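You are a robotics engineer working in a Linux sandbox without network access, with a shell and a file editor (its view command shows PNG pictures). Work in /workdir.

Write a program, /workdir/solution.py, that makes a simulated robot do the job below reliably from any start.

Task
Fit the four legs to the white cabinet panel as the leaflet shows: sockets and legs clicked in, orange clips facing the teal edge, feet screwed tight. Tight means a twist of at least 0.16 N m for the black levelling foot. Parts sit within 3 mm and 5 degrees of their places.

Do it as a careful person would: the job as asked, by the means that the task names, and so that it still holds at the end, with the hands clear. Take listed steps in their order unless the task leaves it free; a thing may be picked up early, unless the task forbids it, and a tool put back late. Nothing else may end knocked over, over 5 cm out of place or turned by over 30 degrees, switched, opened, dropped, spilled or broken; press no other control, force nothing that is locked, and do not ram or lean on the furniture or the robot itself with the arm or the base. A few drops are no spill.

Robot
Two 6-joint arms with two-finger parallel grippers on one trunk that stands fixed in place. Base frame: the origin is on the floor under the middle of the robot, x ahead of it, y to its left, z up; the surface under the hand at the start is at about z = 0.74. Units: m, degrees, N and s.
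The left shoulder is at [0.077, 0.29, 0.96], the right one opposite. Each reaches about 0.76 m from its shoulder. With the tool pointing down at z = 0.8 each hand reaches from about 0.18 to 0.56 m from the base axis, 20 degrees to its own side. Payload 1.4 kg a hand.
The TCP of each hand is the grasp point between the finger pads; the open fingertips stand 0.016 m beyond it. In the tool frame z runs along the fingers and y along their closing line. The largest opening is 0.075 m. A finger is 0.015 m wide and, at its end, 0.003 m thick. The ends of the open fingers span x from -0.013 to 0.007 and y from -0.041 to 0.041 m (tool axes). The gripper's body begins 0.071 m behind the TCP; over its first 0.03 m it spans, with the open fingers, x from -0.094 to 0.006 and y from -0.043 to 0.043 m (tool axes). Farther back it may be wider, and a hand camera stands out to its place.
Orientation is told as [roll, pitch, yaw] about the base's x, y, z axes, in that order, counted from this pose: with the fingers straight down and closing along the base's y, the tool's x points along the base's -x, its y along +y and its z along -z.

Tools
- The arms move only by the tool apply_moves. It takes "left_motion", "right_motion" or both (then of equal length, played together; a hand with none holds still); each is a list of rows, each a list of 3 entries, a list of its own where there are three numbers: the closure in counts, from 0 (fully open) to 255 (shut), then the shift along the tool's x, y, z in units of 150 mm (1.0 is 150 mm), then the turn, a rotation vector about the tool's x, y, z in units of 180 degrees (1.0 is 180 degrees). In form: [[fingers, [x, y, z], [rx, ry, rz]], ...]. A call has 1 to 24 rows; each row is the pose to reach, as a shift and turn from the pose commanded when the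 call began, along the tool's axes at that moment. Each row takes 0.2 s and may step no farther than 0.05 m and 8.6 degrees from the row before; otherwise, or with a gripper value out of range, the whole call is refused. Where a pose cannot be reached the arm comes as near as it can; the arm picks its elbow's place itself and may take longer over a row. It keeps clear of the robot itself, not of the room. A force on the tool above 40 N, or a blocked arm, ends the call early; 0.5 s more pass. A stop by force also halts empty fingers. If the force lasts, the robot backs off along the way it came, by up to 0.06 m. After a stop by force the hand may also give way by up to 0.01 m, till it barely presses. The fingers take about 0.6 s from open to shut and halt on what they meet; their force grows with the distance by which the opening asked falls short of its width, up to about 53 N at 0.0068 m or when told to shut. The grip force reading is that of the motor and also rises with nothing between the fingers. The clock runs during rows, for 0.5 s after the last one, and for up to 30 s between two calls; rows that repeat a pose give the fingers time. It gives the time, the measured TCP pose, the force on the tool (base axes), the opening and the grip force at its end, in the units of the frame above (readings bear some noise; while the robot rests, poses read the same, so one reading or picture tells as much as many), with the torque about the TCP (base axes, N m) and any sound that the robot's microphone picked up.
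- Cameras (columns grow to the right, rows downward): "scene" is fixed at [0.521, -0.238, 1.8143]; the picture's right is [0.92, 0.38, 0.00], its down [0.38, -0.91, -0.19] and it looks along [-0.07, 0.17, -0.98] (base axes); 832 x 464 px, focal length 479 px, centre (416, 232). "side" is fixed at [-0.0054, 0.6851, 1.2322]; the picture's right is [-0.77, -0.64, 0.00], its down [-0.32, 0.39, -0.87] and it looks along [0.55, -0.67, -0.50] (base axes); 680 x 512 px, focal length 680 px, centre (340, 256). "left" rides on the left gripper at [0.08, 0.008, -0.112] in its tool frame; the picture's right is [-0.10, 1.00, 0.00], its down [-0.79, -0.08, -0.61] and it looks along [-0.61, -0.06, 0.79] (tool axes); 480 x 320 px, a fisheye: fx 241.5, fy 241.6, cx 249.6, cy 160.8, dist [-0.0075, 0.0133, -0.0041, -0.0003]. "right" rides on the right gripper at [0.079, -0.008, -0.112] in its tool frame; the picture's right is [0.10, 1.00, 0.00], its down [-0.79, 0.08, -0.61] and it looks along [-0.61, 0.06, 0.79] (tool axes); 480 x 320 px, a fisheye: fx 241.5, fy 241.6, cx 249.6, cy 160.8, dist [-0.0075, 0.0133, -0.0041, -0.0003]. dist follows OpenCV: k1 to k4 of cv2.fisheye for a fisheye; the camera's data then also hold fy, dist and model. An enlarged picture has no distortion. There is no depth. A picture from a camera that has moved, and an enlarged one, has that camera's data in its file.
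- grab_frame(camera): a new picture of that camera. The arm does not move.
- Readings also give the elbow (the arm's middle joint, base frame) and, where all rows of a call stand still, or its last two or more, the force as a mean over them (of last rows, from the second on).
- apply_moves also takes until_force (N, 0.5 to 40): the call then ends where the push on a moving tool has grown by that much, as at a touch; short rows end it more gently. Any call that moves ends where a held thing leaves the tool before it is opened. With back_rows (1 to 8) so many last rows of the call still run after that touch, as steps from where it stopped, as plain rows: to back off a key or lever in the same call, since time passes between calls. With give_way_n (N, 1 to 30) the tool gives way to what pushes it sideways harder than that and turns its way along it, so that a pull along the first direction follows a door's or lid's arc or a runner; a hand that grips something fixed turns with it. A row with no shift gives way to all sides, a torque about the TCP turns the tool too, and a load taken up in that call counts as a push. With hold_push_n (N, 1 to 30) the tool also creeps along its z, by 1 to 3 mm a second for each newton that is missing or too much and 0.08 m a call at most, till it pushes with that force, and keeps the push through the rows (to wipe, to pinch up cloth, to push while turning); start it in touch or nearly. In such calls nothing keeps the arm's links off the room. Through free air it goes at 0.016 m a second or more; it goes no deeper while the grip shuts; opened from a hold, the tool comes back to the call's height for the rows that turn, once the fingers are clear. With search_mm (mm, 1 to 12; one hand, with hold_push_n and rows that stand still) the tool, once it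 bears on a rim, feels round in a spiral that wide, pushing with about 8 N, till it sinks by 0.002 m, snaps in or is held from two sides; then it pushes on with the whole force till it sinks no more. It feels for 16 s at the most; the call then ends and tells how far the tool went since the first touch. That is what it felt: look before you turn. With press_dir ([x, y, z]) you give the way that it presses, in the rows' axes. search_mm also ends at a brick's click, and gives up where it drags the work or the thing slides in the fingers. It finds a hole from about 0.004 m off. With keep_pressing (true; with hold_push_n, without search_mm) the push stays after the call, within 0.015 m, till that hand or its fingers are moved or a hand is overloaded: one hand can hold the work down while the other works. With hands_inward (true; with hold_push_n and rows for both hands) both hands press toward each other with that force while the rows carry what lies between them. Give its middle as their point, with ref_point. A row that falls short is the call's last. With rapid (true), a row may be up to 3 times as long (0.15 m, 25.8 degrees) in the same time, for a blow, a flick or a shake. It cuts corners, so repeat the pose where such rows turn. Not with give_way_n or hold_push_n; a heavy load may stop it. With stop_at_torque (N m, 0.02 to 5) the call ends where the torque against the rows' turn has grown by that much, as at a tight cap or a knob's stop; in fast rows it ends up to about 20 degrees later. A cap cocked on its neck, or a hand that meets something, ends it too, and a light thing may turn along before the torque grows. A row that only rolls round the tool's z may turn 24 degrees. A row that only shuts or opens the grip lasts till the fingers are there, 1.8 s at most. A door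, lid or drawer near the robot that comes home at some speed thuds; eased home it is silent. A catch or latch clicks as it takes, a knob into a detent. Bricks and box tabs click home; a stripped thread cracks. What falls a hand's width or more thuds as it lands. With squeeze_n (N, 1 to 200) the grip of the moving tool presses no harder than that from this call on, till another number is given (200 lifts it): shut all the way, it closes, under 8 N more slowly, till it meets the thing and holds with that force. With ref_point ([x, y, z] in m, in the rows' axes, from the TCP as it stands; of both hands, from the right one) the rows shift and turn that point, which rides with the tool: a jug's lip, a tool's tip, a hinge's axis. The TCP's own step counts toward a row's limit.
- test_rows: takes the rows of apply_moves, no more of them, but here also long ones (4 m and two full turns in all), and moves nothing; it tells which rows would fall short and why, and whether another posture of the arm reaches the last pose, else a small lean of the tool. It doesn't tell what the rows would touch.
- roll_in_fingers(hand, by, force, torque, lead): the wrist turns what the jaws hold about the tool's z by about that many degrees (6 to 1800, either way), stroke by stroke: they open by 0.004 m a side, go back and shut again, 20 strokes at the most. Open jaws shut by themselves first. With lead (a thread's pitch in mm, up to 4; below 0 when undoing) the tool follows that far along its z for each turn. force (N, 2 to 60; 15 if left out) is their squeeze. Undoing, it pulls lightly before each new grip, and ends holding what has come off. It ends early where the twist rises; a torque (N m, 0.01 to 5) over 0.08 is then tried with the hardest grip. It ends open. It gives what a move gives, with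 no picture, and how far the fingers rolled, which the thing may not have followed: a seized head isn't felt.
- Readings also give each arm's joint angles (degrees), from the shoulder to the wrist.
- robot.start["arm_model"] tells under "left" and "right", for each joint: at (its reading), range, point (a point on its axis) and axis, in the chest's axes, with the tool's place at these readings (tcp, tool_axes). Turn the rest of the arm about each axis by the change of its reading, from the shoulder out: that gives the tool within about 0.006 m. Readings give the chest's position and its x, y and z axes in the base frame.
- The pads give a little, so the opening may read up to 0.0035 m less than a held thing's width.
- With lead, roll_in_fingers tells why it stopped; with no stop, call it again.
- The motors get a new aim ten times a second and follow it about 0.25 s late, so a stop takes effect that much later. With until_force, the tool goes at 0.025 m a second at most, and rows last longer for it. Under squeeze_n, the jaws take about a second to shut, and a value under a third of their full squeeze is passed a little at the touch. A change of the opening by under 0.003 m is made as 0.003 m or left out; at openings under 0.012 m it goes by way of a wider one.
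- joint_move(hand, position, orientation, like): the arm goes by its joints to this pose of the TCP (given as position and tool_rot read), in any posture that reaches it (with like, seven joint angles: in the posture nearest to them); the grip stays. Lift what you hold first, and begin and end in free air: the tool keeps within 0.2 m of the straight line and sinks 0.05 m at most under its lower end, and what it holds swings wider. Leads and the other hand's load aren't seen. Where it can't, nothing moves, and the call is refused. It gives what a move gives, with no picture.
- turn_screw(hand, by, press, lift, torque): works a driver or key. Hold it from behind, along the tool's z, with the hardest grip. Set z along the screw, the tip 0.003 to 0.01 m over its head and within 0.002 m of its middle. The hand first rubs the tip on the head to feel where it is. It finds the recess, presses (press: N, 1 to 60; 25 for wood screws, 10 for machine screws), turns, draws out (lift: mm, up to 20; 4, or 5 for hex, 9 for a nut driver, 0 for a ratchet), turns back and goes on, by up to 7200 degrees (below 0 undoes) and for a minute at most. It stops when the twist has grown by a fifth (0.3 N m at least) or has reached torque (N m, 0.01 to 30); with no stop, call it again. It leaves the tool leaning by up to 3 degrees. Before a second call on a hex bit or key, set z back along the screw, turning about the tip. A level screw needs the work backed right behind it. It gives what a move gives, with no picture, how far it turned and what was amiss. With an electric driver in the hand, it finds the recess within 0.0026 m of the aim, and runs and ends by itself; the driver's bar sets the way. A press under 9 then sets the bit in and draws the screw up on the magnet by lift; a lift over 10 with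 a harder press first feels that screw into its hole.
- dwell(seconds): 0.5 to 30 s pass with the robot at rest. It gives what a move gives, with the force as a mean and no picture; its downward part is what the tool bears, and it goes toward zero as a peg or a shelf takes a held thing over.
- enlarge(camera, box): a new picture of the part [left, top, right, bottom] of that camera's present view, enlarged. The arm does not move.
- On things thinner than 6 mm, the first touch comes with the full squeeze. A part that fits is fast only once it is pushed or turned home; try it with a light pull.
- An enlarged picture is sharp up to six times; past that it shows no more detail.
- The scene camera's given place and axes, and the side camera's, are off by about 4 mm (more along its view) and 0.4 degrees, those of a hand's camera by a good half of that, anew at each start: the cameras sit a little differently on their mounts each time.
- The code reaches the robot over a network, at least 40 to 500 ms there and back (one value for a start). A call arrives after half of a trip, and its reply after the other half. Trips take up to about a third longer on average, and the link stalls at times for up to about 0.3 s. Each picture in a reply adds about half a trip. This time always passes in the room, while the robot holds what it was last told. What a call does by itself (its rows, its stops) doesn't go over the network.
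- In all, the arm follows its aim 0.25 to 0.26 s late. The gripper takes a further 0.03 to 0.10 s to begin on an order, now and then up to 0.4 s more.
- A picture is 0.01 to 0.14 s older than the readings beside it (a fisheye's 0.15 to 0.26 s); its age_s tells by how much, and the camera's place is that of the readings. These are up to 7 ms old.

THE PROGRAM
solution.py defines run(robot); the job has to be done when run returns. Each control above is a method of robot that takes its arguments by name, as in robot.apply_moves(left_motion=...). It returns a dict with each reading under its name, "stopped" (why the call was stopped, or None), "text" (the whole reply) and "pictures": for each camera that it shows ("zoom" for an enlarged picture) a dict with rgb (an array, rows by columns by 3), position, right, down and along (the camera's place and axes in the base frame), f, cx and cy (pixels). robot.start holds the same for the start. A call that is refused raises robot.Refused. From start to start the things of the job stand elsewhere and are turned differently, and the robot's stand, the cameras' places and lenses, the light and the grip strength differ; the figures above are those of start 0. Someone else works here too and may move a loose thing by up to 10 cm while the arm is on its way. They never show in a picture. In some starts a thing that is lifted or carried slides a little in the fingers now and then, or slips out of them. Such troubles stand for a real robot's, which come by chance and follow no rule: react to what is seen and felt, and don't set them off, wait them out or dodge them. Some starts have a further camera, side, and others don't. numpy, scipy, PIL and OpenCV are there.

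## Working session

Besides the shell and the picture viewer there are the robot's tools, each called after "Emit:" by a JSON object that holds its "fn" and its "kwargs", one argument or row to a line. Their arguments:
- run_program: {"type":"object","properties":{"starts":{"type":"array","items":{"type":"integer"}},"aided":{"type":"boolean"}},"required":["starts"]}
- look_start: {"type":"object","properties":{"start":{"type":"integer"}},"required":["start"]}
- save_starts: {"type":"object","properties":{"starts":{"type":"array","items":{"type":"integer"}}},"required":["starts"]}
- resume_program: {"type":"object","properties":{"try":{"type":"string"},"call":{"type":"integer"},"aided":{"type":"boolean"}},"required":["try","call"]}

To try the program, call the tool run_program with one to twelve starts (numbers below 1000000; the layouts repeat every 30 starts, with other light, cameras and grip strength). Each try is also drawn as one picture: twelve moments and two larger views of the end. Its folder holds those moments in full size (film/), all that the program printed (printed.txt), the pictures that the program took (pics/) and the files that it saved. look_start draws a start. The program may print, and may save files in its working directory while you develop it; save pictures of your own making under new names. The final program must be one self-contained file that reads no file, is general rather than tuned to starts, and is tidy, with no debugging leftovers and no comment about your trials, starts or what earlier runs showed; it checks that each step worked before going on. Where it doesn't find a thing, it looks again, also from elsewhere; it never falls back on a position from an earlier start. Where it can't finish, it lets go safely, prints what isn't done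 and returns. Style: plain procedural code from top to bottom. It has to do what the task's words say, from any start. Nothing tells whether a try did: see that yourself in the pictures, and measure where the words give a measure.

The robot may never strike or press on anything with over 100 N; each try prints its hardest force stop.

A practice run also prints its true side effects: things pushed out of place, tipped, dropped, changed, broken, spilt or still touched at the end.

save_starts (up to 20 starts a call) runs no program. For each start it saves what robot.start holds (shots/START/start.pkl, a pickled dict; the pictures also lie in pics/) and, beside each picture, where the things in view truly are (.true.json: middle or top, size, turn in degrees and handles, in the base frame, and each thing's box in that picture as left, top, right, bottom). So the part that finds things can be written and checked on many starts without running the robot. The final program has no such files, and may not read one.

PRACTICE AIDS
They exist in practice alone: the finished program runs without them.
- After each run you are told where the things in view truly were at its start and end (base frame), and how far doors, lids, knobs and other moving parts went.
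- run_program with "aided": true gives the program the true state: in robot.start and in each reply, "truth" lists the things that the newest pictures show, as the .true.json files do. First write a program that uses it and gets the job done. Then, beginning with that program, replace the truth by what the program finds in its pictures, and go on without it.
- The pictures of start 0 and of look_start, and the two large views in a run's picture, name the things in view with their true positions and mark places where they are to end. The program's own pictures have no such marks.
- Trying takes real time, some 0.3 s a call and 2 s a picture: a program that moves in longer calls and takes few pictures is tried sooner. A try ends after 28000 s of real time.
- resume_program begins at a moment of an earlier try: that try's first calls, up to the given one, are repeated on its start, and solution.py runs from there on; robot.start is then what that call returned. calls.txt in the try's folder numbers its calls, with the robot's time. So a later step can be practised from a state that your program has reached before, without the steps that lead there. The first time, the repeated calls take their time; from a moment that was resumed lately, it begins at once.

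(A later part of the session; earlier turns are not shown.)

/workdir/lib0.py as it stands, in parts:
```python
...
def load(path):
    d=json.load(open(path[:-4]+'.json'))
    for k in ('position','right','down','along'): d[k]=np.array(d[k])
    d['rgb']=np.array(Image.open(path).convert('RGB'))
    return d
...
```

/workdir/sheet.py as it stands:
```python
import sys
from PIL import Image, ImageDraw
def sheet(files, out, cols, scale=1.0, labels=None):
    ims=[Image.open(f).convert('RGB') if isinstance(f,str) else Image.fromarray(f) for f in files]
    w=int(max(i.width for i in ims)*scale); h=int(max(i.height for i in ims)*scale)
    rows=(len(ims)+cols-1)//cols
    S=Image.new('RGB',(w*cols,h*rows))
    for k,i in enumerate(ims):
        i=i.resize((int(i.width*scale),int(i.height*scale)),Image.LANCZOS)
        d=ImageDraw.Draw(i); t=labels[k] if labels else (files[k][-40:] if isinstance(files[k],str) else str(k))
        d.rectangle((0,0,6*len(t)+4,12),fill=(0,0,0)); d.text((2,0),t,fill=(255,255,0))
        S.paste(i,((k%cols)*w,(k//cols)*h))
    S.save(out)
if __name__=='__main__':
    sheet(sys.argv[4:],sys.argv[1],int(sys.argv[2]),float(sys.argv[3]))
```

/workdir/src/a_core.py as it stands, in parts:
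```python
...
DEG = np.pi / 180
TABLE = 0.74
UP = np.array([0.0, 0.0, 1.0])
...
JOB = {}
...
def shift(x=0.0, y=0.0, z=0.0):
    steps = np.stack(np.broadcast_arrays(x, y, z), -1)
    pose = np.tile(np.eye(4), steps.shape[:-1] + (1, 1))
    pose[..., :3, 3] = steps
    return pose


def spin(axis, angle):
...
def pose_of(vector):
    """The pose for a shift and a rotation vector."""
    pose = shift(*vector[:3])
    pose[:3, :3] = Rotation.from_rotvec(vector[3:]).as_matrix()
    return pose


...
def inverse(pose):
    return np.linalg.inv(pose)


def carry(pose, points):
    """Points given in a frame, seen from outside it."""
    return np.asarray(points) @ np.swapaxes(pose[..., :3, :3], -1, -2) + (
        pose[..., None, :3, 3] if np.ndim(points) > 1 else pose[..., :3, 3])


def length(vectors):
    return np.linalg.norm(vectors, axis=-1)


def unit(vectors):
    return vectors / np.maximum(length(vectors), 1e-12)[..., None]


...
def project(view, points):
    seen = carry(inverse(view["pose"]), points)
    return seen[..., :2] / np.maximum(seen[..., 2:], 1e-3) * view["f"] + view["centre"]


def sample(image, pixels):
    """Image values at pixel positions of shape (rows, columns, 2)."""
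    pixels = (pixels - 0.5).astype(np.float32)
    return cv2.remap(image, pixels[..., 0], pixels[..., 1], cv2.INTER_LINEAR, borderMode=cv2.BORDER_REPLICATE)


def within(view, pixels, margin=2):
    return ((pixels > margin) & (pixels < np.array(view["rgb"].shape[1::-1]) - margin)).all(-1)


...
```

View /workdir/v/a.png

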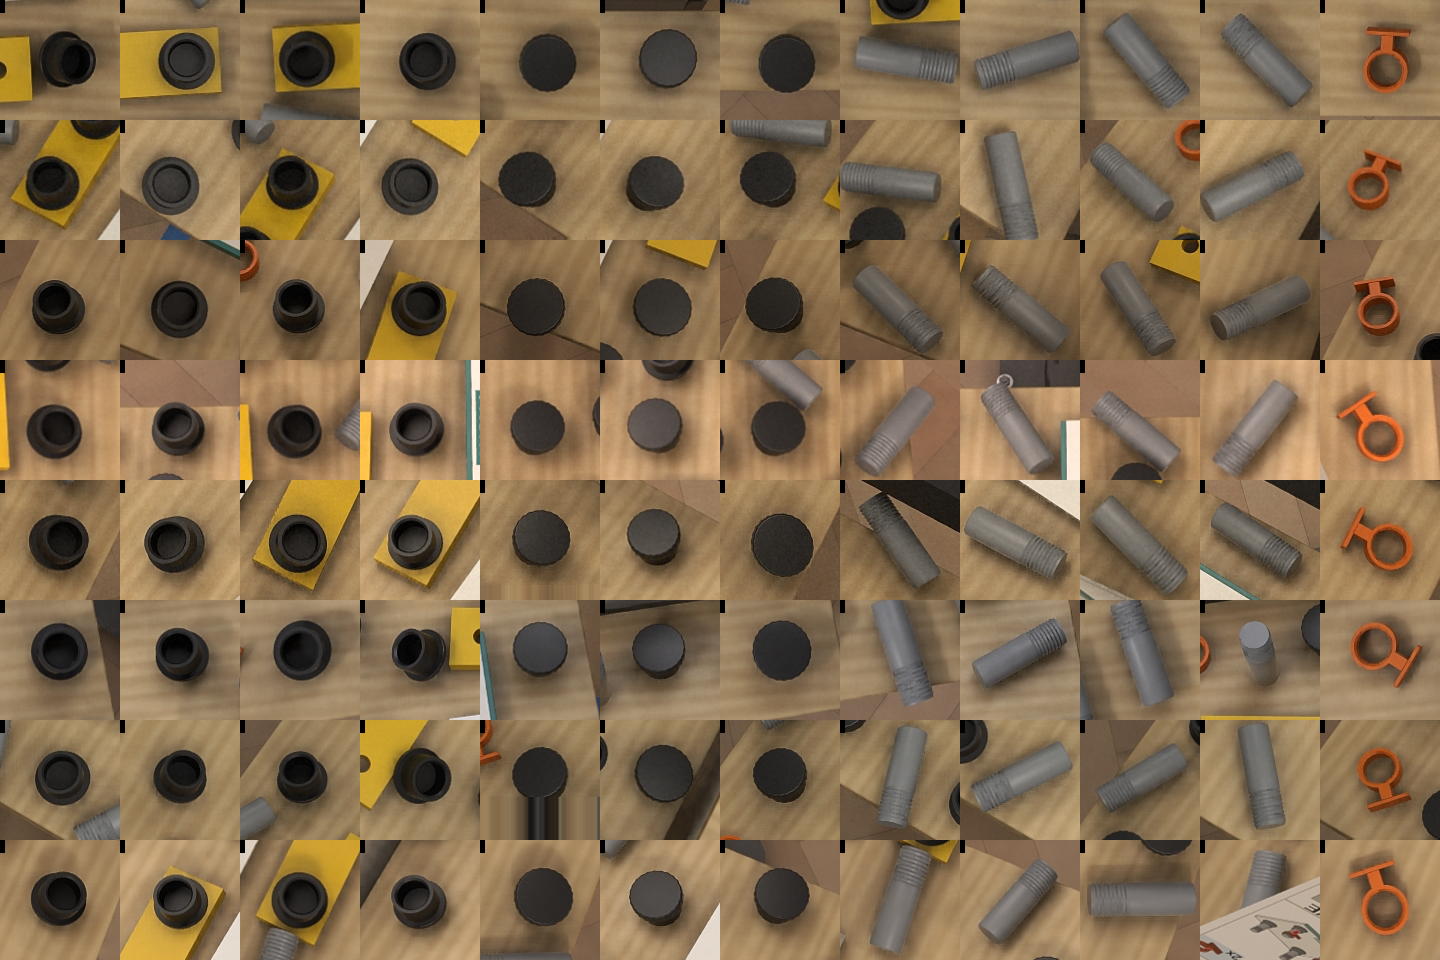

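View /workdir/v/b.png

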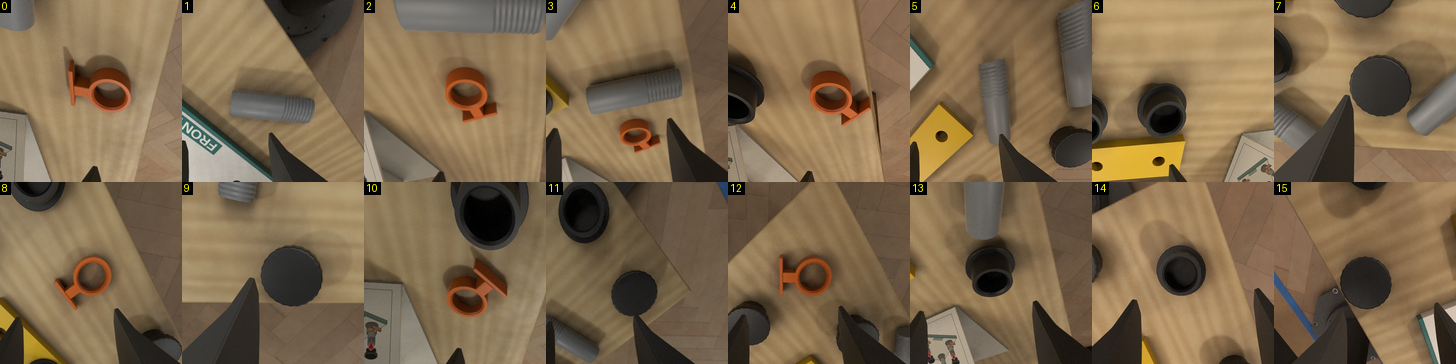

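```bash
cd /workdir && cat > src/b_shapes.py <<'EOF'


# ---------------------------------------------------------------- shapes

# Tubes round the z axis: inner radius, outer radius, bottom, top. Boxes: two opposite corners.
TUBES = {
    "socket": [(0, 0.0073, 0, 0.012), (0, 0.028, 0.012, 0.016), (0.0175, 0.022, 0.016, 0.040)],
    "leg": [(0, 0.016, 0, 0.064), (0, 0.0155, 0.064, 0.100)],
    "clip": [(0.0168, 0.022, 0, 0.016)],
    "foot": [(0.0168, 0.021, 0, 0.024), (0, 0.0278, 0.024, 0.034)],
    "shoulder": [(0, 0.05, -0.1, 0.06)],
}
BOXES = {
    "clip": [((0.021, -0.006, 0, 0.036, 0.006, 0.016)), ((0.036, -0.022, 0, 0.040, 0.022, 0.016))],
    "panel": [(-0.12, -0.15, -0.018, 0.126, 0.15, 0)],
    "rack": [(-0.032, -0.078, -0.016, 0.032, 0.078, 0)],
    "beam": [(-0.08, -0.43, 0.80, 0.165, 0.43, 0.872)],
    "table": [(-2, -2, -1, 2, 2, 0)],
    "wall": [(-0.45, 0, -0.5, 1, 1, 0.185)],
}
HEIGHT = {"socket": 0.040, "leg": 0.100, "clip": 0.016, "foot": 0.034}
# The tilts at which a part can come to rest.
RESTS = {"socket": (0, 29, 104, 180), "leg": (90, 0), "clip": (0,), "foot": (0, 74, 180)}
# The panel's frame lies in the middle of its white top, with x toward the teal edge.
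PANEL_TOP = TABLE + 0.018
HOLES = np.array([(x, y, 0) for x in (-0.075, 0.075) for y in (-0.105, 0.105)])
# Corners of a finger in the tool frame: x, z and its thickness there.
FINGER = ((0.008, 0.018, 0.003), (-0.009, 0.018, 0.003), (0.008, -0.072, 0.024), (-0.094, -0.052, 0.024))


def circle(radius, z, count):
    angles = np.arange(count) * 2 * np.pi / count
    return np.stack([radius * np.cos(angles), radius * np.sin(angles), np.full(count, z)], -1)


def box_corners(box):
    return np.array([(box[i], box[j], box[k]) for i in (0, 3) for j in (1, 4) for k in (2, 5)])


def hull_points(kind, count=12):
    """Points that span a thing."""
    rings = [circle(outer, z, count) for _, outer, *ends in TUBES.get(kind, []) for z in ends]
    return np.concatenate(rings + [box_corners(box) for box in BOXES.get(kind, [])])


def middle(kind, pose):
    return carry(pose, (0, 0, HEIGHT[kind] / 2))


def distance(kind, points):
    """How far points in a thing's own frame lie outside it; bores count as filled."""
    radius, z = np.hypot(points[..., 0], points[..., 1]), points[..., 2]
    excesses = [np.stack([radius - outer, np.maximum(low - z, z - high)], -1)
                for _, outer, low, high in TUBES.get(kind, [])]
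    excesses += [np.maximum(np.array(box[:3]) - points, points - box[3:]) for box in BOXES.get(kind, [])]
    return np.min([length(np.maximum(excess, 0)) + np.minimum(excess.max(-1), 0) for excess in excesses], 0)


def first_hit(kind, eye, rays):
    """How far unit rays from the eye go till they meet a thing, in its own frame."""
    rays = np.where(np.abs(rays) < 1e-9, 1e-9, rays)
    flat = (rays[:, :2] ** 2).sum(1)
    nearest = -rays[:, :2] @ eye[:2] / flat
    passing = eye[:2] @ eye[:2] - nearest**2 * flat
    hits = []
    for inner, outer, low, high in TUBES.get(kind, []):
        bore, body = (np.sqrt(np.maximum(radius**2 - passing, 0) / flat) for radius in (inner, outer - 5e-5))
        ends = (np.array([[low + 5e-5], [high - 5e-5]]) - eye[2]) / rays[:, 2]
        enter, leave = np.maximum(ends.min(0), nearest - body), np.minimum(ends.max(0), nearest + body)
        enter = np.where(np.abs(enter - nearest) < bore, nearest + bore, enter)
        hits.append(np.where(enter < leave, enter, np.inf))
    for box in BOXES.get(kind, []):
        ends = (np.reshape(box, (2, 1, 3)) + [[[5e-5]], [[-5e-5]]] - eye) / rays
        enter, leave = ends.min(0).max(1), ends.max(0).min(1)
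        hits.append(np.where(enter < leave, enter, np.inf))
    return np.min(hits, 0)


def lines(ends, spacing):
    """Points and directions along straight edges."""
    points, ways = [], []
    for start, end in np.array(ends, float).reshape(-1, 2, 3):
        count = max(int(length(end - start) / spacing), 1)
        points.append(start + (end - start) * (np.arange(count)[:, None] + 0.5) / count)
        ways.append(np.tile(unit(end - start), (count, 1)))
    return points, ways


def edges(kind, eye, spacing):
    """Points and directions along a thing's sharp edges and, as seen from the eye, its round sides."""
    if kind == "panel":
        corners = [(-0.12, -0.15, 0), (0.12, -0.15, 0), (0.12, 0.15, 0), (-0.12, 0.15, 0)]
        points, ways = lines([(corners[k - 1], corners[k]) for k in range(4)], spacing)
        ring = circle(0.0077, 0, 20)
        return points + [hole + ring for hole in HOLES], ways + [unit(np.cross(ring, UP))] * 4
    ends, rings = [], []
    for inner, outer, low, high in TUBES.get(kind, []):
        rings += [circle(radius, z, int(2 * np.pi * radius / spacing))
                  for radius in (inner, outer) for z in (low, high) if radius]
        for side in (-1, 1):
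            angle = np.arctan2(eye[1], eye[0]) + side * np.arccos(outer / max(length(eye[:2]), outer))
            ends += [(outer * np.cos(angle), outer * np.sin(angle), z) for z in (low, high)]
    for box in BOXES.get(kind, []):
        corners = box_corners(box)
        ends += [corners[n] for k in range(8) for bit in (1, 2, 4) if not k & bit for n in (k, k + bit)]
    points, ways = lines(ends, spacing)
    return points + rings, ways + [unit(np.cross(UP, ring)) for ring in rings]
EOF
cat > src/c_vision.py <<'EOF'


# ---------------------------------------------------------------- fitting shapes to pictures

def tones(view, kind):
    """Two images: one that is higher on this kind of thing than around it, and the brightness."""
    key = kind if kind in ("panel", "clip") else "grey"
    if key not in view:
        red, green, blue = cv2.split(cv2.GaussianBlur(view["rgb"], (0, 0), 0.7) + 25)
        likeness = {"panel": 0.7 * blue + 0.3 * red, "clip": (red / green) ** 1.5, "grey": blue / red**2}[key]
        view[key] = np.log(likeness), 2.5 * np.log(red + green + blue)
    return view[key]


def hide(view, things):
    """Leave out of later fits the parts of the picture that these things cover."""
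    outlines = view["hidden"] + [project(view, carry(thing["pose"], hull_points(thing["kind"]) * 1.04))
                                 for thing in things if carry(inverse(view["pose"]), thing["pose"][:3, 3])[2] > 0.05]
    mask = np.zeros(view["rgb"].shape[:2], np.uint8)
    for outline in outlines:
        cv2.fillConvexPoly(mask, cv2.convexHull(np.clip(outline, -3000, 3000).astype(np.int32)), 1)
    view["open"] = 1 - cv2.dilate(mask, np.ones((5, 5))).astype(np.float32)
    view["open"][[0, 1, -2, -1]] = view["open"][:, [0, 1, -2, -1]] = 0


def pixel_size(view, point):
    return length(point - view["pose"][:3, 3]) / view["f"]


def visible_edges(view, kind, pose, spacing):
    """Edge points in view, their pixels, the normals there (outward on the outline) and which are outline."""
    eye = carry(inverse(pose), view["pose"][:3, 3])
    points, ways = map(np.concatenate, edges(kind, eye, spacing))
    rays = unit(points - eye)
    across = np.cross(rays, ways)
    keep, across = length(across) > 0.2, unit(across)
    outer = np.ones(len(points), bool)
    if kind != "panel":
        def free(offset):
            return np.isinf(first_hit(kind, eye, unit(points + offset * across - eye)))
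        near = 3.5 * pixel_size(view, pose[:3, 3])
        ahead, behind = free(0.0002), free(-0.0002)
        outer = ahead != behind
        keep &= (first_hit(kind, eye, rays) > length(points - eye) - 0.0005) & (outer | ~(free(near) | free(-near)))
        across[behind] *= -1
    world = carry(pose, points[keep])
    pixels = project(view, world)
    normals = unit(project(view, carry(pose, (points + 1e-4 * ways)[keep])) - pixels)[:, ::-1] * (1, -1)
    outward = project(view, carry(pose, (points + 1e-4 * across)[keep])) - pixels
    normals *= np.sign((normals * outward).sum(1))[:, None]
    shown = carry(inverse(view["pose"]), world)[:, 2] > 0.03
    return world[shown], pixels[shown], normals[shown], outer[keep][shown]


def edge_steps(view, kind, pixels, normals, outer, half):
    """The step in tone across each edge point, at several places of each."""
    steps = [sample(image, pixels - half * normals[:, None]) - sample(image, pixels + half * normals[:, None])
             for image in tones(view, kind)]
    return np.where(outer[:, None], steps[0], np.abs(steps[1])) * sample(view["open"], pixels)


def rough_match(view, kind, pose, reach):
    """Slide a thing level within reach to where the picture bears it out best. Returns the pose and its merit."""
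    _, pixels, normals, outer = visible_edges(view, kind, pose, 0.005)
    if len(pixels) < 8:
        return pose, 0.0
    grid = np.arange(-reach, reach + 1e-6, 0.002)
    slides = np.stack(np.meshgrid(grid, grid, [0.0]), -1).reshape(-1, 3)
    centre = middle(kind, pose)
    moved = pixels[:, None] + project(view, centre + slides) - project(view, centre)
    steps = edge_steps(view, kind, moved, normals, outer, max(0.0016 / pixel_size(view, centre), 1.3))
    merits = (np.clip(steps / 0.35, -0.3, 1) - 0.3).sum(0)
    return shift(*slides[merits.argmax()]) @ pose, merits.max()


def fit(view, kind, pose, spread, reaches, axes=np.eye(3)):
    """Refine a pose on the picture's edges, searching ever nearer (reaches, in m).

    The spread tells how far it may be off in shift and turn, along these axes. Returns the pose, the
    share of the visible outline that was found, how much that is, a merit, and the pose's information.
    """
    centre = pose[:3, 3] if kind == "panel" else middle(kind, pose)
    size, frame = pixel_size(view, centre), shift(*centre)
    frame[:3, :3] = axes
    start, change, prior = inverse(frame) @ pose, np.zeros(6), np.diag(1 / np.square(spread))
    result = {"kind": kind, "pose": pose, "share": 0.0, "found": 0.0, "merit": -1.0}
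    for reach in reaches:
        reach = max(reach / size, 2.0)
        points, pixels, normals, outer = visible_edges(view, kind, pose, 0.004 if kind == "panel" else 0.002)
        if len(points) < 8:
            return result
        offsets = np.arange(-np.ceil(reach), np.ceil(reach) + 0.1, 0.5)
        places = pixels[:, None] + offsets[:, None] * normals[:, None]
        steps = np.maximum(edge_steps(view, kind, places, normals, outer, 1.0), 0)
        best = (np.sqrt(steps) * np.exp(-0.5 * (offsets / reach) ** 2)).argmax(1)
        around = np.clip(best[:, None] + np.arange(-3, 4), 0, len(offsets) - 1)
        peaks = np.take_along_axis(steps, around, 1)
        strength = peaks.max(1)
        peaks = np.maximum(peaks - 0.5 * strength[:, None], 0) + 1e-9
        misses = (peaks * offsets[around]).sum(1) / peaks.sum(1)
        shown = sample(view["open"], pixels[:, None])[:, 0] > 0.99
        trust = np.clip(strength / 0.12 - 0.5, 0, 1) * np.where(outer, 1, 0.3) * shown
        slopes = np.stack([((project(view, points + 1e-5 * axis) - pixels) * normals).sum(1) / 1e-5
                           for axis in axes.T], 1)
        slopes = np.hstack([slopes, np.cross(carry(inverse(frame), points) - change[:3], slopes)])
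        step = np.zeros(6)
        for scale in (reach, reach / 2, reach / 3, reach / 4):
            weights = trust / (scale**2 + (misses - slopes @ step) ** 2)
            information = slopes.T * weights @ slopes / 3
            step = np.linalg.solve(information + prior, slopes.T * weights @ misses / 3 - prior @ change)
        change = change + step
        pose = frame @ pose_of(change) @ start
        found = trust * (np.abs(misses - slopes @ step) < max(0.0005 / size, 0.8))
    outline = max((outer & shown).sum(), 1)
    merit = (found[outer].sum() - 0.5 * outline + (found / 0.3 - 0.45)[~outer & shown].sum() * 0.5)
    return {"kind": kind, "pose": pose, "share": found[outer].sum() / outline, "found": found[outer].sum(),
            "merit": merit, "information": information}


# ---------------------------------------------------------------- finding things

def support(point):
    """The height of what lies under a point: the panel, a rack or the table."""
    for thing in JOB["fixtures"] + [JOB["panel"]]:
        local = carry(inverse(thing["pose"]), point) * (1, 1, 0)
        if thing["kind"] in ("panel", "rack") and distance(thing["kind"], local) <= 0:
            return thing["pose"][2, 3], thing["kind"]
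    return TABLE, "table"


def resting(kind, point, tilt, azimuth):
    """The pose of a part that rests at that tilt with its middle over the point."""
    pose = spin("z", azimuth) @ spin("y", tilt * DEG) @ shift(z=-HEIGHT[kind] / 2)
    height, under = support(point)
    sunk = 0.012 if (kind, tilt, under) == ("socket", 0, "rack") else 0
    return shift(point[0], point[1], height - sunk - carry(pose, hull_points(kind))[:, 2].min()) @ pose


def on_ray(view, pixel, z):
    """The point at height z that shows at this pixel."""
    ray = view["pose"][:3, :3] @ np.append((pixel - view["centre"]) / view["f"], 1)
    return view["pose"][:3, 3] + ray * (z - view["pose"][2, 3]) / min(ray[2], -1e-3)


def thread_first(view, leg):
    """Turn a leg's pose end for end if the ridges show on its other end."""
    eye = carry(inverse(leg), view["pose"][:3, 3])
    around, z = np.meshgrid(np.arctan2(eye[1], eye[0]) + np.linspace(-0.8, 0.8, 7), np.linspace(0.003, 0.031, 57),
                            indexing="ij")
    ridges = []
    for offset in (0, 0.066):
        pixels = project(view, carry(leg, np.stack([0.0155 * np.cos(around), 0.0155 * np.sin(around), z + offset], -1)))
        shades = np.diff(sample(tones(view, "leg")[1], pixels)) * sample(view["open"], pixels)[:, 1:]
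        ridges.append(np.abs(shades @ (np.hanning(56) * np.exp(2j * np.pi * z[0, 1:] / 0.004))).mean())
    return leg @ shift(z=0.1) @ spin("y", np.pi) if ridges[0] > ridges[1] else leg


def match(view, kind, point, reach, spread):
    """The best fit of a part of this kind near the point, resting in any way."""
    trials = []
    for tilt in RESTS[kind]:
        turns = 24 if kind == "clip" else 1 if tilt % 180 == 0 else 18 if kind == "leg" else 12
        for azimuth in np.arange(turns) * (np.pi if kind == "leg" else 2 * np.pi) / turns:
            height = middle(kind, resting(kind, point, tilt, azimuth))[2]
            pose = resting(kind, on_ray(view, project(view, point), height), tilt, azimuth)
            trials.append((*rough_match(view, kind, pose, reach), tilt))
    trials.sort(key=lambda trial: -trial[1])
    tilts = [trial[2] for trial in trials]
    best = [trial[0] for k, trial in enumerate(trials) if k < 2 or tilts.index(trial[2]) == k and k < 12]
    part = max((fit(view, kind, pose, spread, (0.004, 0.003, 0.002, 0.001, 0.001)) for pose in best),
               key=lambda part: part["merit"])
    if kind == "leg":
        part["pose"] = thread_first(view, part["pose"])
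    return part


def blobs(view, mask, smallest, largest):
    """Points on the table where the mask is thickest, within these radii."""
    depth = cv2.distanceTransform(mask.astype(np.uint8), cv2.DIST_L2, 5)
    points = []
    while len(points) < 60:
        row, column = np.unravel_index(depth.argmax(), depth.shape)
        point = on_ray(view, np.array([column, row]) + 0.5, TABLE + 0.018)
        radius = depth[row, column]
        if radius < max(smallest / pixel_size(view, point), 2):
            break
        if radius * pixel_size(view, point) < largest:
            points.append(point)
        cv2.circle(depth, (int(column), int(row)), int(1.6 * radius) + 1, 0, -1)
    return points


def parts_in(view, known, spread):
    """The loose parts in a picture, beside those known already."""
    red, green, blue = cv2.split(np.log(cv2.GaussianBlur(view["rgb"], (0, 0), 1.2) + 10))
    wood = np.percentile(red - blue, 75)
    is_wood = np.abs(red - blue - wood) < 0.1
    grey = (red - blue < wood - 0.28) & (red < np.median(red[is_wood]) + 0.1) & (green - red < 0.2)
    orange = (red - green > np.median((red - green)[is_wood]) + 0.35).astype(np.uint8)
    for contour in cv2.findContours(orange, cv2.RETR_EXTERNAL, cv2.CHAIN_APPROX_SIMPLE)[0]:
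        cv2.drawContours(orange, [contour], 0, 1, -1)
    hide(view, known)
    found = []
    for kinds, mask in ((("clip",), orange), (("socket", "foot", "leg"), grey)):
        for point in blobs(view, mask * view["open"], 0.012, 0.036):
            if not on_table(point) or any(distance(part["kind"], carry(inverse(part["pose"]), point)) < 0.006
                                          for part in found):
                continue
            part = max((match(view, kind, point, 0.034 if kind == "leg" else 0.012, spread) for kind in kinds),
                       key=lambda part: part["merit"])
            if part["share"] > 0.6 and part["found"] > 45:
                found.append(part)
    return found


GRID = 0.004


def from_above(view, z):
    """The picture laid on the level z: rows run along x from 0, columns along y from -0.7."""
    x, y = np.meshgrid(np.arange(0, 1.2, GRID), np.arange(-0.7, 0.7, GRID), indexing="ij")
    pixels = project(view, np.stack([x, y, np.full_like(x, z)], -1))
    return np.log(sample(view["rgb"], pixels) + 10), within(view, pixels)


def best_rectangle(likeness, size):
    """Centre, turn and contrast of the rectangle that stands out most in a picture from above."""
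    span = int(np.hypot(*size) / GRID / 2) + 7
    x, y = np.meshgrid(*[np.arange(-span, span + 1) * GRID] * 2, indexing="ij")
    best = (-1.0, None)
    for turn in np.arange(0, 180, 3) * DEG:
        out = np.maximum(np.abs(x * np.cos(turn) + y * np.sin(turn)) - size[0] / 2,
                         np.abs(y * np.cos(turn) - x * np.sin(turn)) - size[1] / 2)
        inside, rim = (out < 0) & (out > -0.03), (out > 0) & (out < 0.02)
        contrast = cv2.filter2D(likeness, -1, (inside / inside.sum() - rim / rim.sum()).astype(np.float32))
        row, column = np.unravel_index(contrast.argmax(), contrast.shape)
        if contrast[row, column] > best[0]:
            best = contrast[row, column], shift(row * GRID, column * GRID - 0.7) @ spin("z", turn)
    return best


def cells(points):
    """Row and column of points in a picture from above."""
    return np.round((points[..., :2] + (0, 0.7)) / GRID).astype(np.int32)
EOF
cat > t2.py <<'EOF'
import pickle,glob,sys,time
from sheet import sheet
for f in ('a_core','b_shapes','c_vision'): exec(open(f'src/{f}.py').read())
def big(v): return dict(v,rgb=v['rgb'].astype(np.float32))
ims=[]
for f in sorted(glob.glob('runs/01[89]*/data.pkl')):
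    D=pickle.load(open(f,'rb')); v=big(D['whole'])
    im,ok=from_above(v,TABLE); ims.append(np.clip(np.exp(im)-10,0,255).astype(np.uint8)[::-1,::-1]*ok[::-1,::-1,None])
sheet(ims,'v/a.png',5,0.9)
EOF
python3 t2.py
```

```text
(no output)
```

View /workdir/v/a.png

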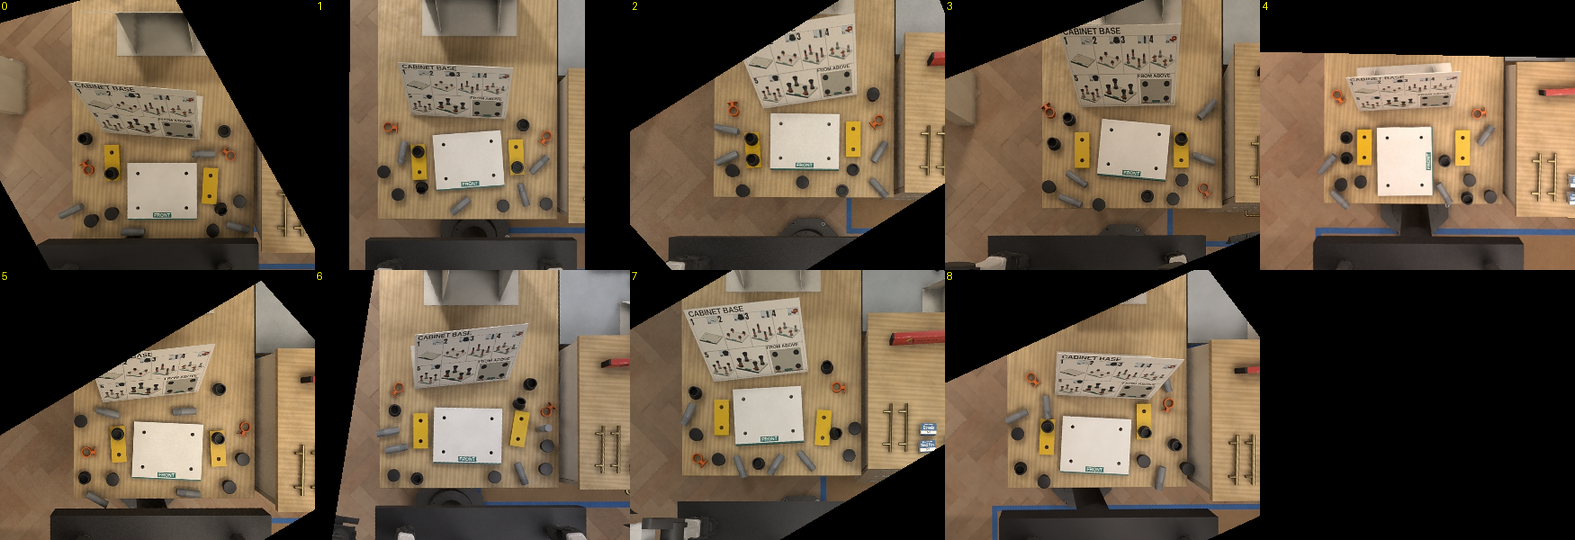

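```bash
cd /workdir; ls; ls src runs; wc -l src/*; cat src/a_core.py
```

```text
dev_base.py
errmodel.py
exp.py
kin_test.py
lagan.py
lib0.py
pics
pnp0.py
runs
sheet.py
shots
solution.py
src
start0
t1.py
t2.py
truth.py
v
runs:
003_start0
004_start0
004_start11
005_start0
006_start0
007_start0
008_start0
009_start0
010_start0
011_start0
012_start0
013_start0
014_start0
015_start0
016_start0
017_start30
018_start37
019_start34
019_start35
019_start43
019_start44
019_start49
019_start50
019_start53
019_start59

src:
a_core.py
b_shapes.py
c_vision.py
  306 src/a_core.py
  107 src/b_shapes.py
  244 src/c_vision.py
  657 total
"""Fit four legs to the cabinet panel: sockets, legs, clips, feet.

Poses are 4 x 4 matrices in the base frame; lengths are in m and angles in rad.
"""
import cv2
import numpy as np
from scipy.optimize import least_squares
from scipy.spatial.transform import Rotation

DEG = np.pi / 180
TABLE = 0.74
UP = np.array([0.0, 0.0, 1.0])
HANDS = ("left", "right")

# What the program knows at present; run() fills these in.
JOB = {}
ARM = {}


class Setback(Exception):
    """A step did not work out and has to be tried anew."""


# ---------------------------------------------------------------- poses

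def shift(x=0.0, y=0.0, z=0.0):
    steps = np.stack(np.broadcast_arrays(x, y, z), -1)
    pose = np.tile(np.eye(4), steps.shape[:-1] + (1, 1))
    pose[..., :3, 3] = steps
    return pose


def spin(axis, angle):
    i, j = {"x": (1, 2), "y": (2, 0), "z": (0, 1)}[axis]
    pose = np.tile(np.eye(4), np.shape(angle) + (1, 1))
    pose[..., i, i] = pose[..., j, j] = np.cos(angle)
    pose[..., j, i] = np.sin(angle)
    pose[..., i, j] = -np.sin(angle)
    return pose


def pose_of(vector):
    """The pose for a shift and a rotation vector."""
    pose = shift(*vector[:3])
    pose[:3, :3] = Rotation.from_rotvec(vector[3:]).as_matrix()
    return pose


def vector_of(pose):
    return np.concatenate([pose[..., :3, 3], Rotation.from_matrix(pose[..., :3, :3]).as_rotvec()], -1)


def inverse(pose):
    return np.linalg.inv(pose)


def carry(pose, points):
    """Points given in a frame, seen from outside it."""
    return np.asarray(points) @ np.swapaxes(pose[..., :3, :3], -1, -2) + (
        pose[..., None, :3, 3] if np.ndim(points) > 1 else pose[..., :3, 3])


def length(vectors):
    return np.linalg.norm(vectors, axis=-1)


def unit(vectors):
    return vectors / np.maximum(length(vectors), 1e-12)[..., None]


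def wrap(angle):
    return (angle + np.pi) % (2 * np.pi) - np.pi


def heading(pose):
    return np.arctan2(pose[1, 0], pose[0, 0])


def pointing(azimuth, tilt):
    """Fingers down, then swung toward the azimuth by tilt, which lowers the hand's camera."""
    return spin("z", azimuth) @ spin("y", np.pi - tilt)


# ---------------------------------------------------------------- the arms

SHOULDER = {"left": np.array([0.06, 0.3, 0.96]), "right": np.array([0.06, -0.3, 0.96])}
SHOULDER_LINK, UPPER_ARM, FOREARM, WRIST_LINK, ELBOW_BEND = 0.02, 0.264, 0.2523, 0.074, 13.76 * DEG
TOOL = shift(0.044, 0, 0.1663)
JOINT_AXES = (2, 1, 1, 1, 0, 2)
JOINT_LOW = np.array([-140, -85, 26, -86, -86, -116]) * DEG
JOINT_HIGH = np.array([140, 115, 172, 86, 86, 116]) * DEG
LINK_MASS = np.array([1.47, 0.98, 0.47, 0.4, 0.7])
STIFFNESS = np.array([80.0, 80.0, 80.0, 10.0, 10.0, 10.0])
SAG = np.array([0.03, 0.03, 0.1, 0.28, 0.25, 0.2]) * DEG
# Spread of an arm's errors: joint zeros, sag, place of the shoulder, place of the camera.
ERROR_SPREAD = np.concatenate([
    np.array([1, 1, 1, 4, 2, 4]) * DEG, np.array([0.001, 0.02, 0.04, 0.08, 0.08, 0.001]) * DEG,
    [0.015, 0.01, 0.01, 0.5 * DEG, DEG, 0.01 * DEG], [0.0025] * 3, [0.25 * DEG] * 3])
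FULL_GAP = 0.075


def links(hand, q):
    """The frames of the six joints and of the tool."""
    q = np.moveaxis(q, -1, 0)
    steps = [shift(*SHOULDER[hand]) @ spin("z", q[0]), shift(SHOULDER_LINK) @ spin("y", q[1]),
             shift(z=UPPER_ARM) @ spin("y", q[2] - ELBOW_BEND), shift(z=FOREARM) @ spin("y", q[3] + ELBOW_BEND),
             shift(z=WRIST_LINK) @ spin("x", q[4]), spin("z", q[5]), TOOL]
    frames = [steps[0]]
    for step in steps[1:]:
        frames.append(frames[-1] @ step)
    return np.stack(frames, -3)


def joints(hand, tool):
    """Joint angles for tool poses; out of reach, the elbow comes out straight and so beyond its range."""
    x, y, z = np.moveaxis((tool @ inverse(TOOL))[..., :3, 3] - SHOULDER[hand], -1, 0)
    pan = np.arctan2(y, x)
    turned = spin("z", -pan) @ tool
    pitch = np.arctan2(turned[..., 0, 2], turned[..., 2, 2]) % (2 * np.pi)
    wrist = spin("y", -pitch) @ turned
    out, up = np.hypot(x, y) - SHOULDER_LINK - WRIST_LINK * np.sin(pitch), z - WRIST_LINK * np.cos(pitch)
    elbow = np.arccos(np.clip((out**2 + up**2 - UPPER_ARM**2 - FOREARM**2) / (2 * UPPER_ARM * FOREARM), -1, 1))
    lift = np.arctan2(out, up) - np.arctan2(FOREARM * np.sin(elbow), UPPER_ARM + FOREARM * np.cos(elbow))
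    return np.stack([pan, lift, elbow + ELBOW_BEND, pitch - lift - elbow - ELBOW_BEND,
                     np.arctan2(-wrist[..., 1, 2], wrist[..., 2, 2]),
                     np.arctan2(-wrist[..., 0, 1], wrist[..., 0, 0])], -1)


def slack(q):
    """How far the joints are from the ends of their ranges."""
    return np.minimum(q - JOINT_LOW, JOINT_HIGH - q).min(-1)


def torques(frames, point, force):
    """Joint torques from a force at a point."""
    axes = np.stack([frames[..., j, :3, axis] for j, axis in enumerate(JOINT_AXES)], -2)
    return (axes * np.cross(point[..., None, :] - frames[..., :6, :3, 3], force)).sum(-1)


def sag(hand, q, errors):
    frames = links(hand, q)
    at, tool = frames[..., :3, 3], frames[..., 5, :, :]
    middles = [(at[..., k, :] + at[..., k + 1, :]) / 2 for k in (1, 2, 3)]
    middles += [carry(tool, (0, 0, 0.02)), carry(tool, (0.012, 0, 0.08))]
    load = sum(torques(frames, middle, -9.81 * mass * UP) * (np.arange(6) <= k + 1)
               for k, (middle, mass) in enumerate(zip(middles, LINK_MASS)))
    return load * (SAG + errors[6:12])


def mount(hand, errors):
    return shift(*SHOULDER[hand]) @ pose_of(errors[12:18]) @ shift(*-SHOULDER[hand])


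def true_links(hand, q, errors=None):
    """Where the arm truly is when its motors read q."""
    errors = ARM[hand]["errors"] if errors is None else errors
    return mount(hand, errors) @ links(hand, q + errors[:6] + sag(hand, q, errors))


def motor_angles(hand, tool, force=None):
    """What to tell the motors so that the tool truly gets there and presses with that force."""
    errors = ARM[hand]["errors"]
    q = joints(hand, inverse(mount(hand, errors)) @ tool)
    aim = np.where((q[..., 2:3] > ELBOW_BEND + 1e-6), q - errors[:6] - sag(hand, q, errors), 0.0)
    if force is not None:
        frames = links(hand, q)
        aim = aim + torques(frames, frames[..., 6, :3, 3], force) * (1 / STIFFNESS + SAG)
    return aim


# ---------------------------------------------------------------- talking to the robot

def ask(control, **arguments):
    """Call the robot and keep its latest readings and what it heard."""
    reply = getattr(JOB["robot"], control)(**arguments)
    if "left_position" in reply:
        JOB["readings"] = reply
    JOB["snaps"] += "snap" in str(reply.get("heard", ""))
    return reply


def reading(hand, name):
    return np.array(JOB["readings"][f"{hand}_{name}"])


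def read_pose(hand):
    pose = shift(*reading(hand, "position"))
    pose[:3, :3] = Rotation.from_euler("xyz", reading(hand, "tool_rot"), degrees=True).as_matrix()
    return pose @ pointing(0, 0)


def read_angles(hand):
    return joints(hand, read_pose(hand))


def tool_pose(hand):
    return true_links(hand, read_angles(hand))[6]


def small_steps(hand, waypoints, pace):
    """Joint angles, one set a row, along straight lines in joint space through the waypoints."""
    rows, last = [], ARM[hand]["aim"]
    for q in waypoints:
        poses = links(hand, np.linspace(last, q, 13))[:, 6]
        moves = vector_of(inverse(poses[:-1]) @ poses[1:])
        count = 12 * max(length(moves[:, :3]).max() / 0.047, length(moves[:, 3:]).max() / (8.2 * DEG)) / pace
        rows += list(np.linspace(last, q, max(int(np.ceil(count)), 1) + 1)[1:])
        last = q
    return rows


def drive(hand, waypoints, pace=1.0, rest=0, **options):
    """Move through the waypoints (motor angles). Returns why the arm stopped early, or None."""
    arm = ARM[hand]
    todo = small_steps(hand, waypoints, pace)
    todo += todo[-1:] * rest
    while todo:
        moves = vector_of(inverse(links(hand, arm["aim"])[6]) @ links(hand, np.array(todo[:24]))[:, 6])
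        count = int(np.argmax(np.append(length(moves[:, 3:]) > 170 * DEG, True)))
        rows = [[arm["fingers"], (move[:3] / 0.15).tolist(), (move[3:] / np.pi).tolist()] for move in moves[:count]]
        reply = ask("apply_moves", **{hand + "_motion": rows}, **options)
        trouble = reply["stopped"] or next((key for key in reply if "out of reach" in key), None)
        if trouble:
            arm["aim"] = read_angles(hand)
            return trouble
        arm["aim"], todo = todo[count - 1], todo[count:]
    return None


def move(hand, waypoints, pace=1.0, rest=0):
    trouble = drive(hand, waypoints, pace, rest)
    if trouble:
        raise Setback(f"the {hand} arm stopped: {trouble}")


def set_fingers(hand, gap):
    """Open to that gap, or with 0 shut with the full force. Returns the gap that is read."""
    ARM[hand]["fingers"] = int(round(255 * (1 - min(gap / FULL_GAP, 1))))
    drive(hand, [ARM[hand]["aim"]], rest=3)
    return float(reading(hand, "finger_gap"))


def joint_move(hand, q):
    pose = links(hand, q)[6]
    angles = Rotation.from_matrix((pose @ pointing(0, 0))[:3, :3]).as_euler("xyz", degrees=True)
    reply = ask("joint_move", hand=hand, position=pose[:3, 3].tolist(), orientation=angles.tolist())
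    ARM[hand]["aim"] = read_angles(hand) if reply["stopped"] else q


# ---------------------------------------------------------------- pictures

def camera_pose(picture):
    pose = shift(*picture["position"])
    pose[:3, :3] = np.array([picture["right"], picture["down"], picture["along"]]).T
    return pose


def view_of(picture, pose):
    return {"rgb": np.asarray(picture["rgb"], np.float32), "pose": pose, "f": picture["f"],
            "centre": np.array([picture["cx"], picture["cy"]]), "hidden": []}


def project(view, points):
    seen = carry(inverse(view["pose"]), points)
    return seen[..., :2] / np.maximum(seen[..., 2:], 1e-3) * view["f"] + view["centre"]


def sample(image, pixels):
    """Image values at pixel positions of shape (rows, columns, 2)."""
    pixels = (pixels - 0.5).astype(np.float32)
    return cv2.remap(image, pixels[..., 0], pixels[..., 1], cv2.INTER_LINEAR, borderMode=cv2.BORDER_REPLICATE)


def within(view, pixels, margin=2):
    return ((pixels > margin) & (pixels < np.array(view["rgb"].shape[1::-1]) - margin)).all(-1)


def scene_view(box=None):
    if box is None:
        picture = ask("grab_frame", camera="scene")["pictures"]["scene"]
    else:
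        picture = ask("enlarge", camera="scene", box=[int(round(edge)) for edge in box])["pictures"]["zoom"]
    return view_of(picture, shift(z=JOB["scene_lift"]) @ camera_pose(picture))


def fisheye_pixels(hand, tool, points):
    lens = ARM[hand]["lens"]
    seen = carry(inverse(tool @ ARM[hand]["camera"]), points)
    return unit(seen[..., :2]) * np.arctan2(length(seen[..., :2]), seen[..., 2])[..., None] * lens[0] + lens[1:]


def hand_view(hand, points, margin=8):
    """An enlarged picture from the hand's camera that takes in these points."""
    arm, tool = ARM[hand], tool_pose(hand)
    pixels = fisheye_pixels(hand, tool, points)
    low = np.clip(pixels.min(0) - margin, (70, 0), (350, 240))
    high = np.clip(pixels.max(0) + margin, low + 80, (430, 320))
    picture = ask("enlarge", camera=hand, box=[int(edge) for edge in (*low, *high)])["pictures"]["zoom"]
    on_camera = inverse(read_pose(hand) @ arm["camera"]) @ camera_pose(picture)
    view = view_of(picture, tool @ arm["camera"] @ pose_of(arm["errors"][18:]) @ on_camera)
    view["on_camera"] = on_camera
    half = reading(hand, "finger_gap") / 2
    for side in (-1, 1):
        finger = [(x, side * (half + y), z) for x, z, thick in FINGER for y in (-0.002, thick + 0.002)]
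        view["hidden"].append(project(view, carry(tool, finger)))
    return view
```

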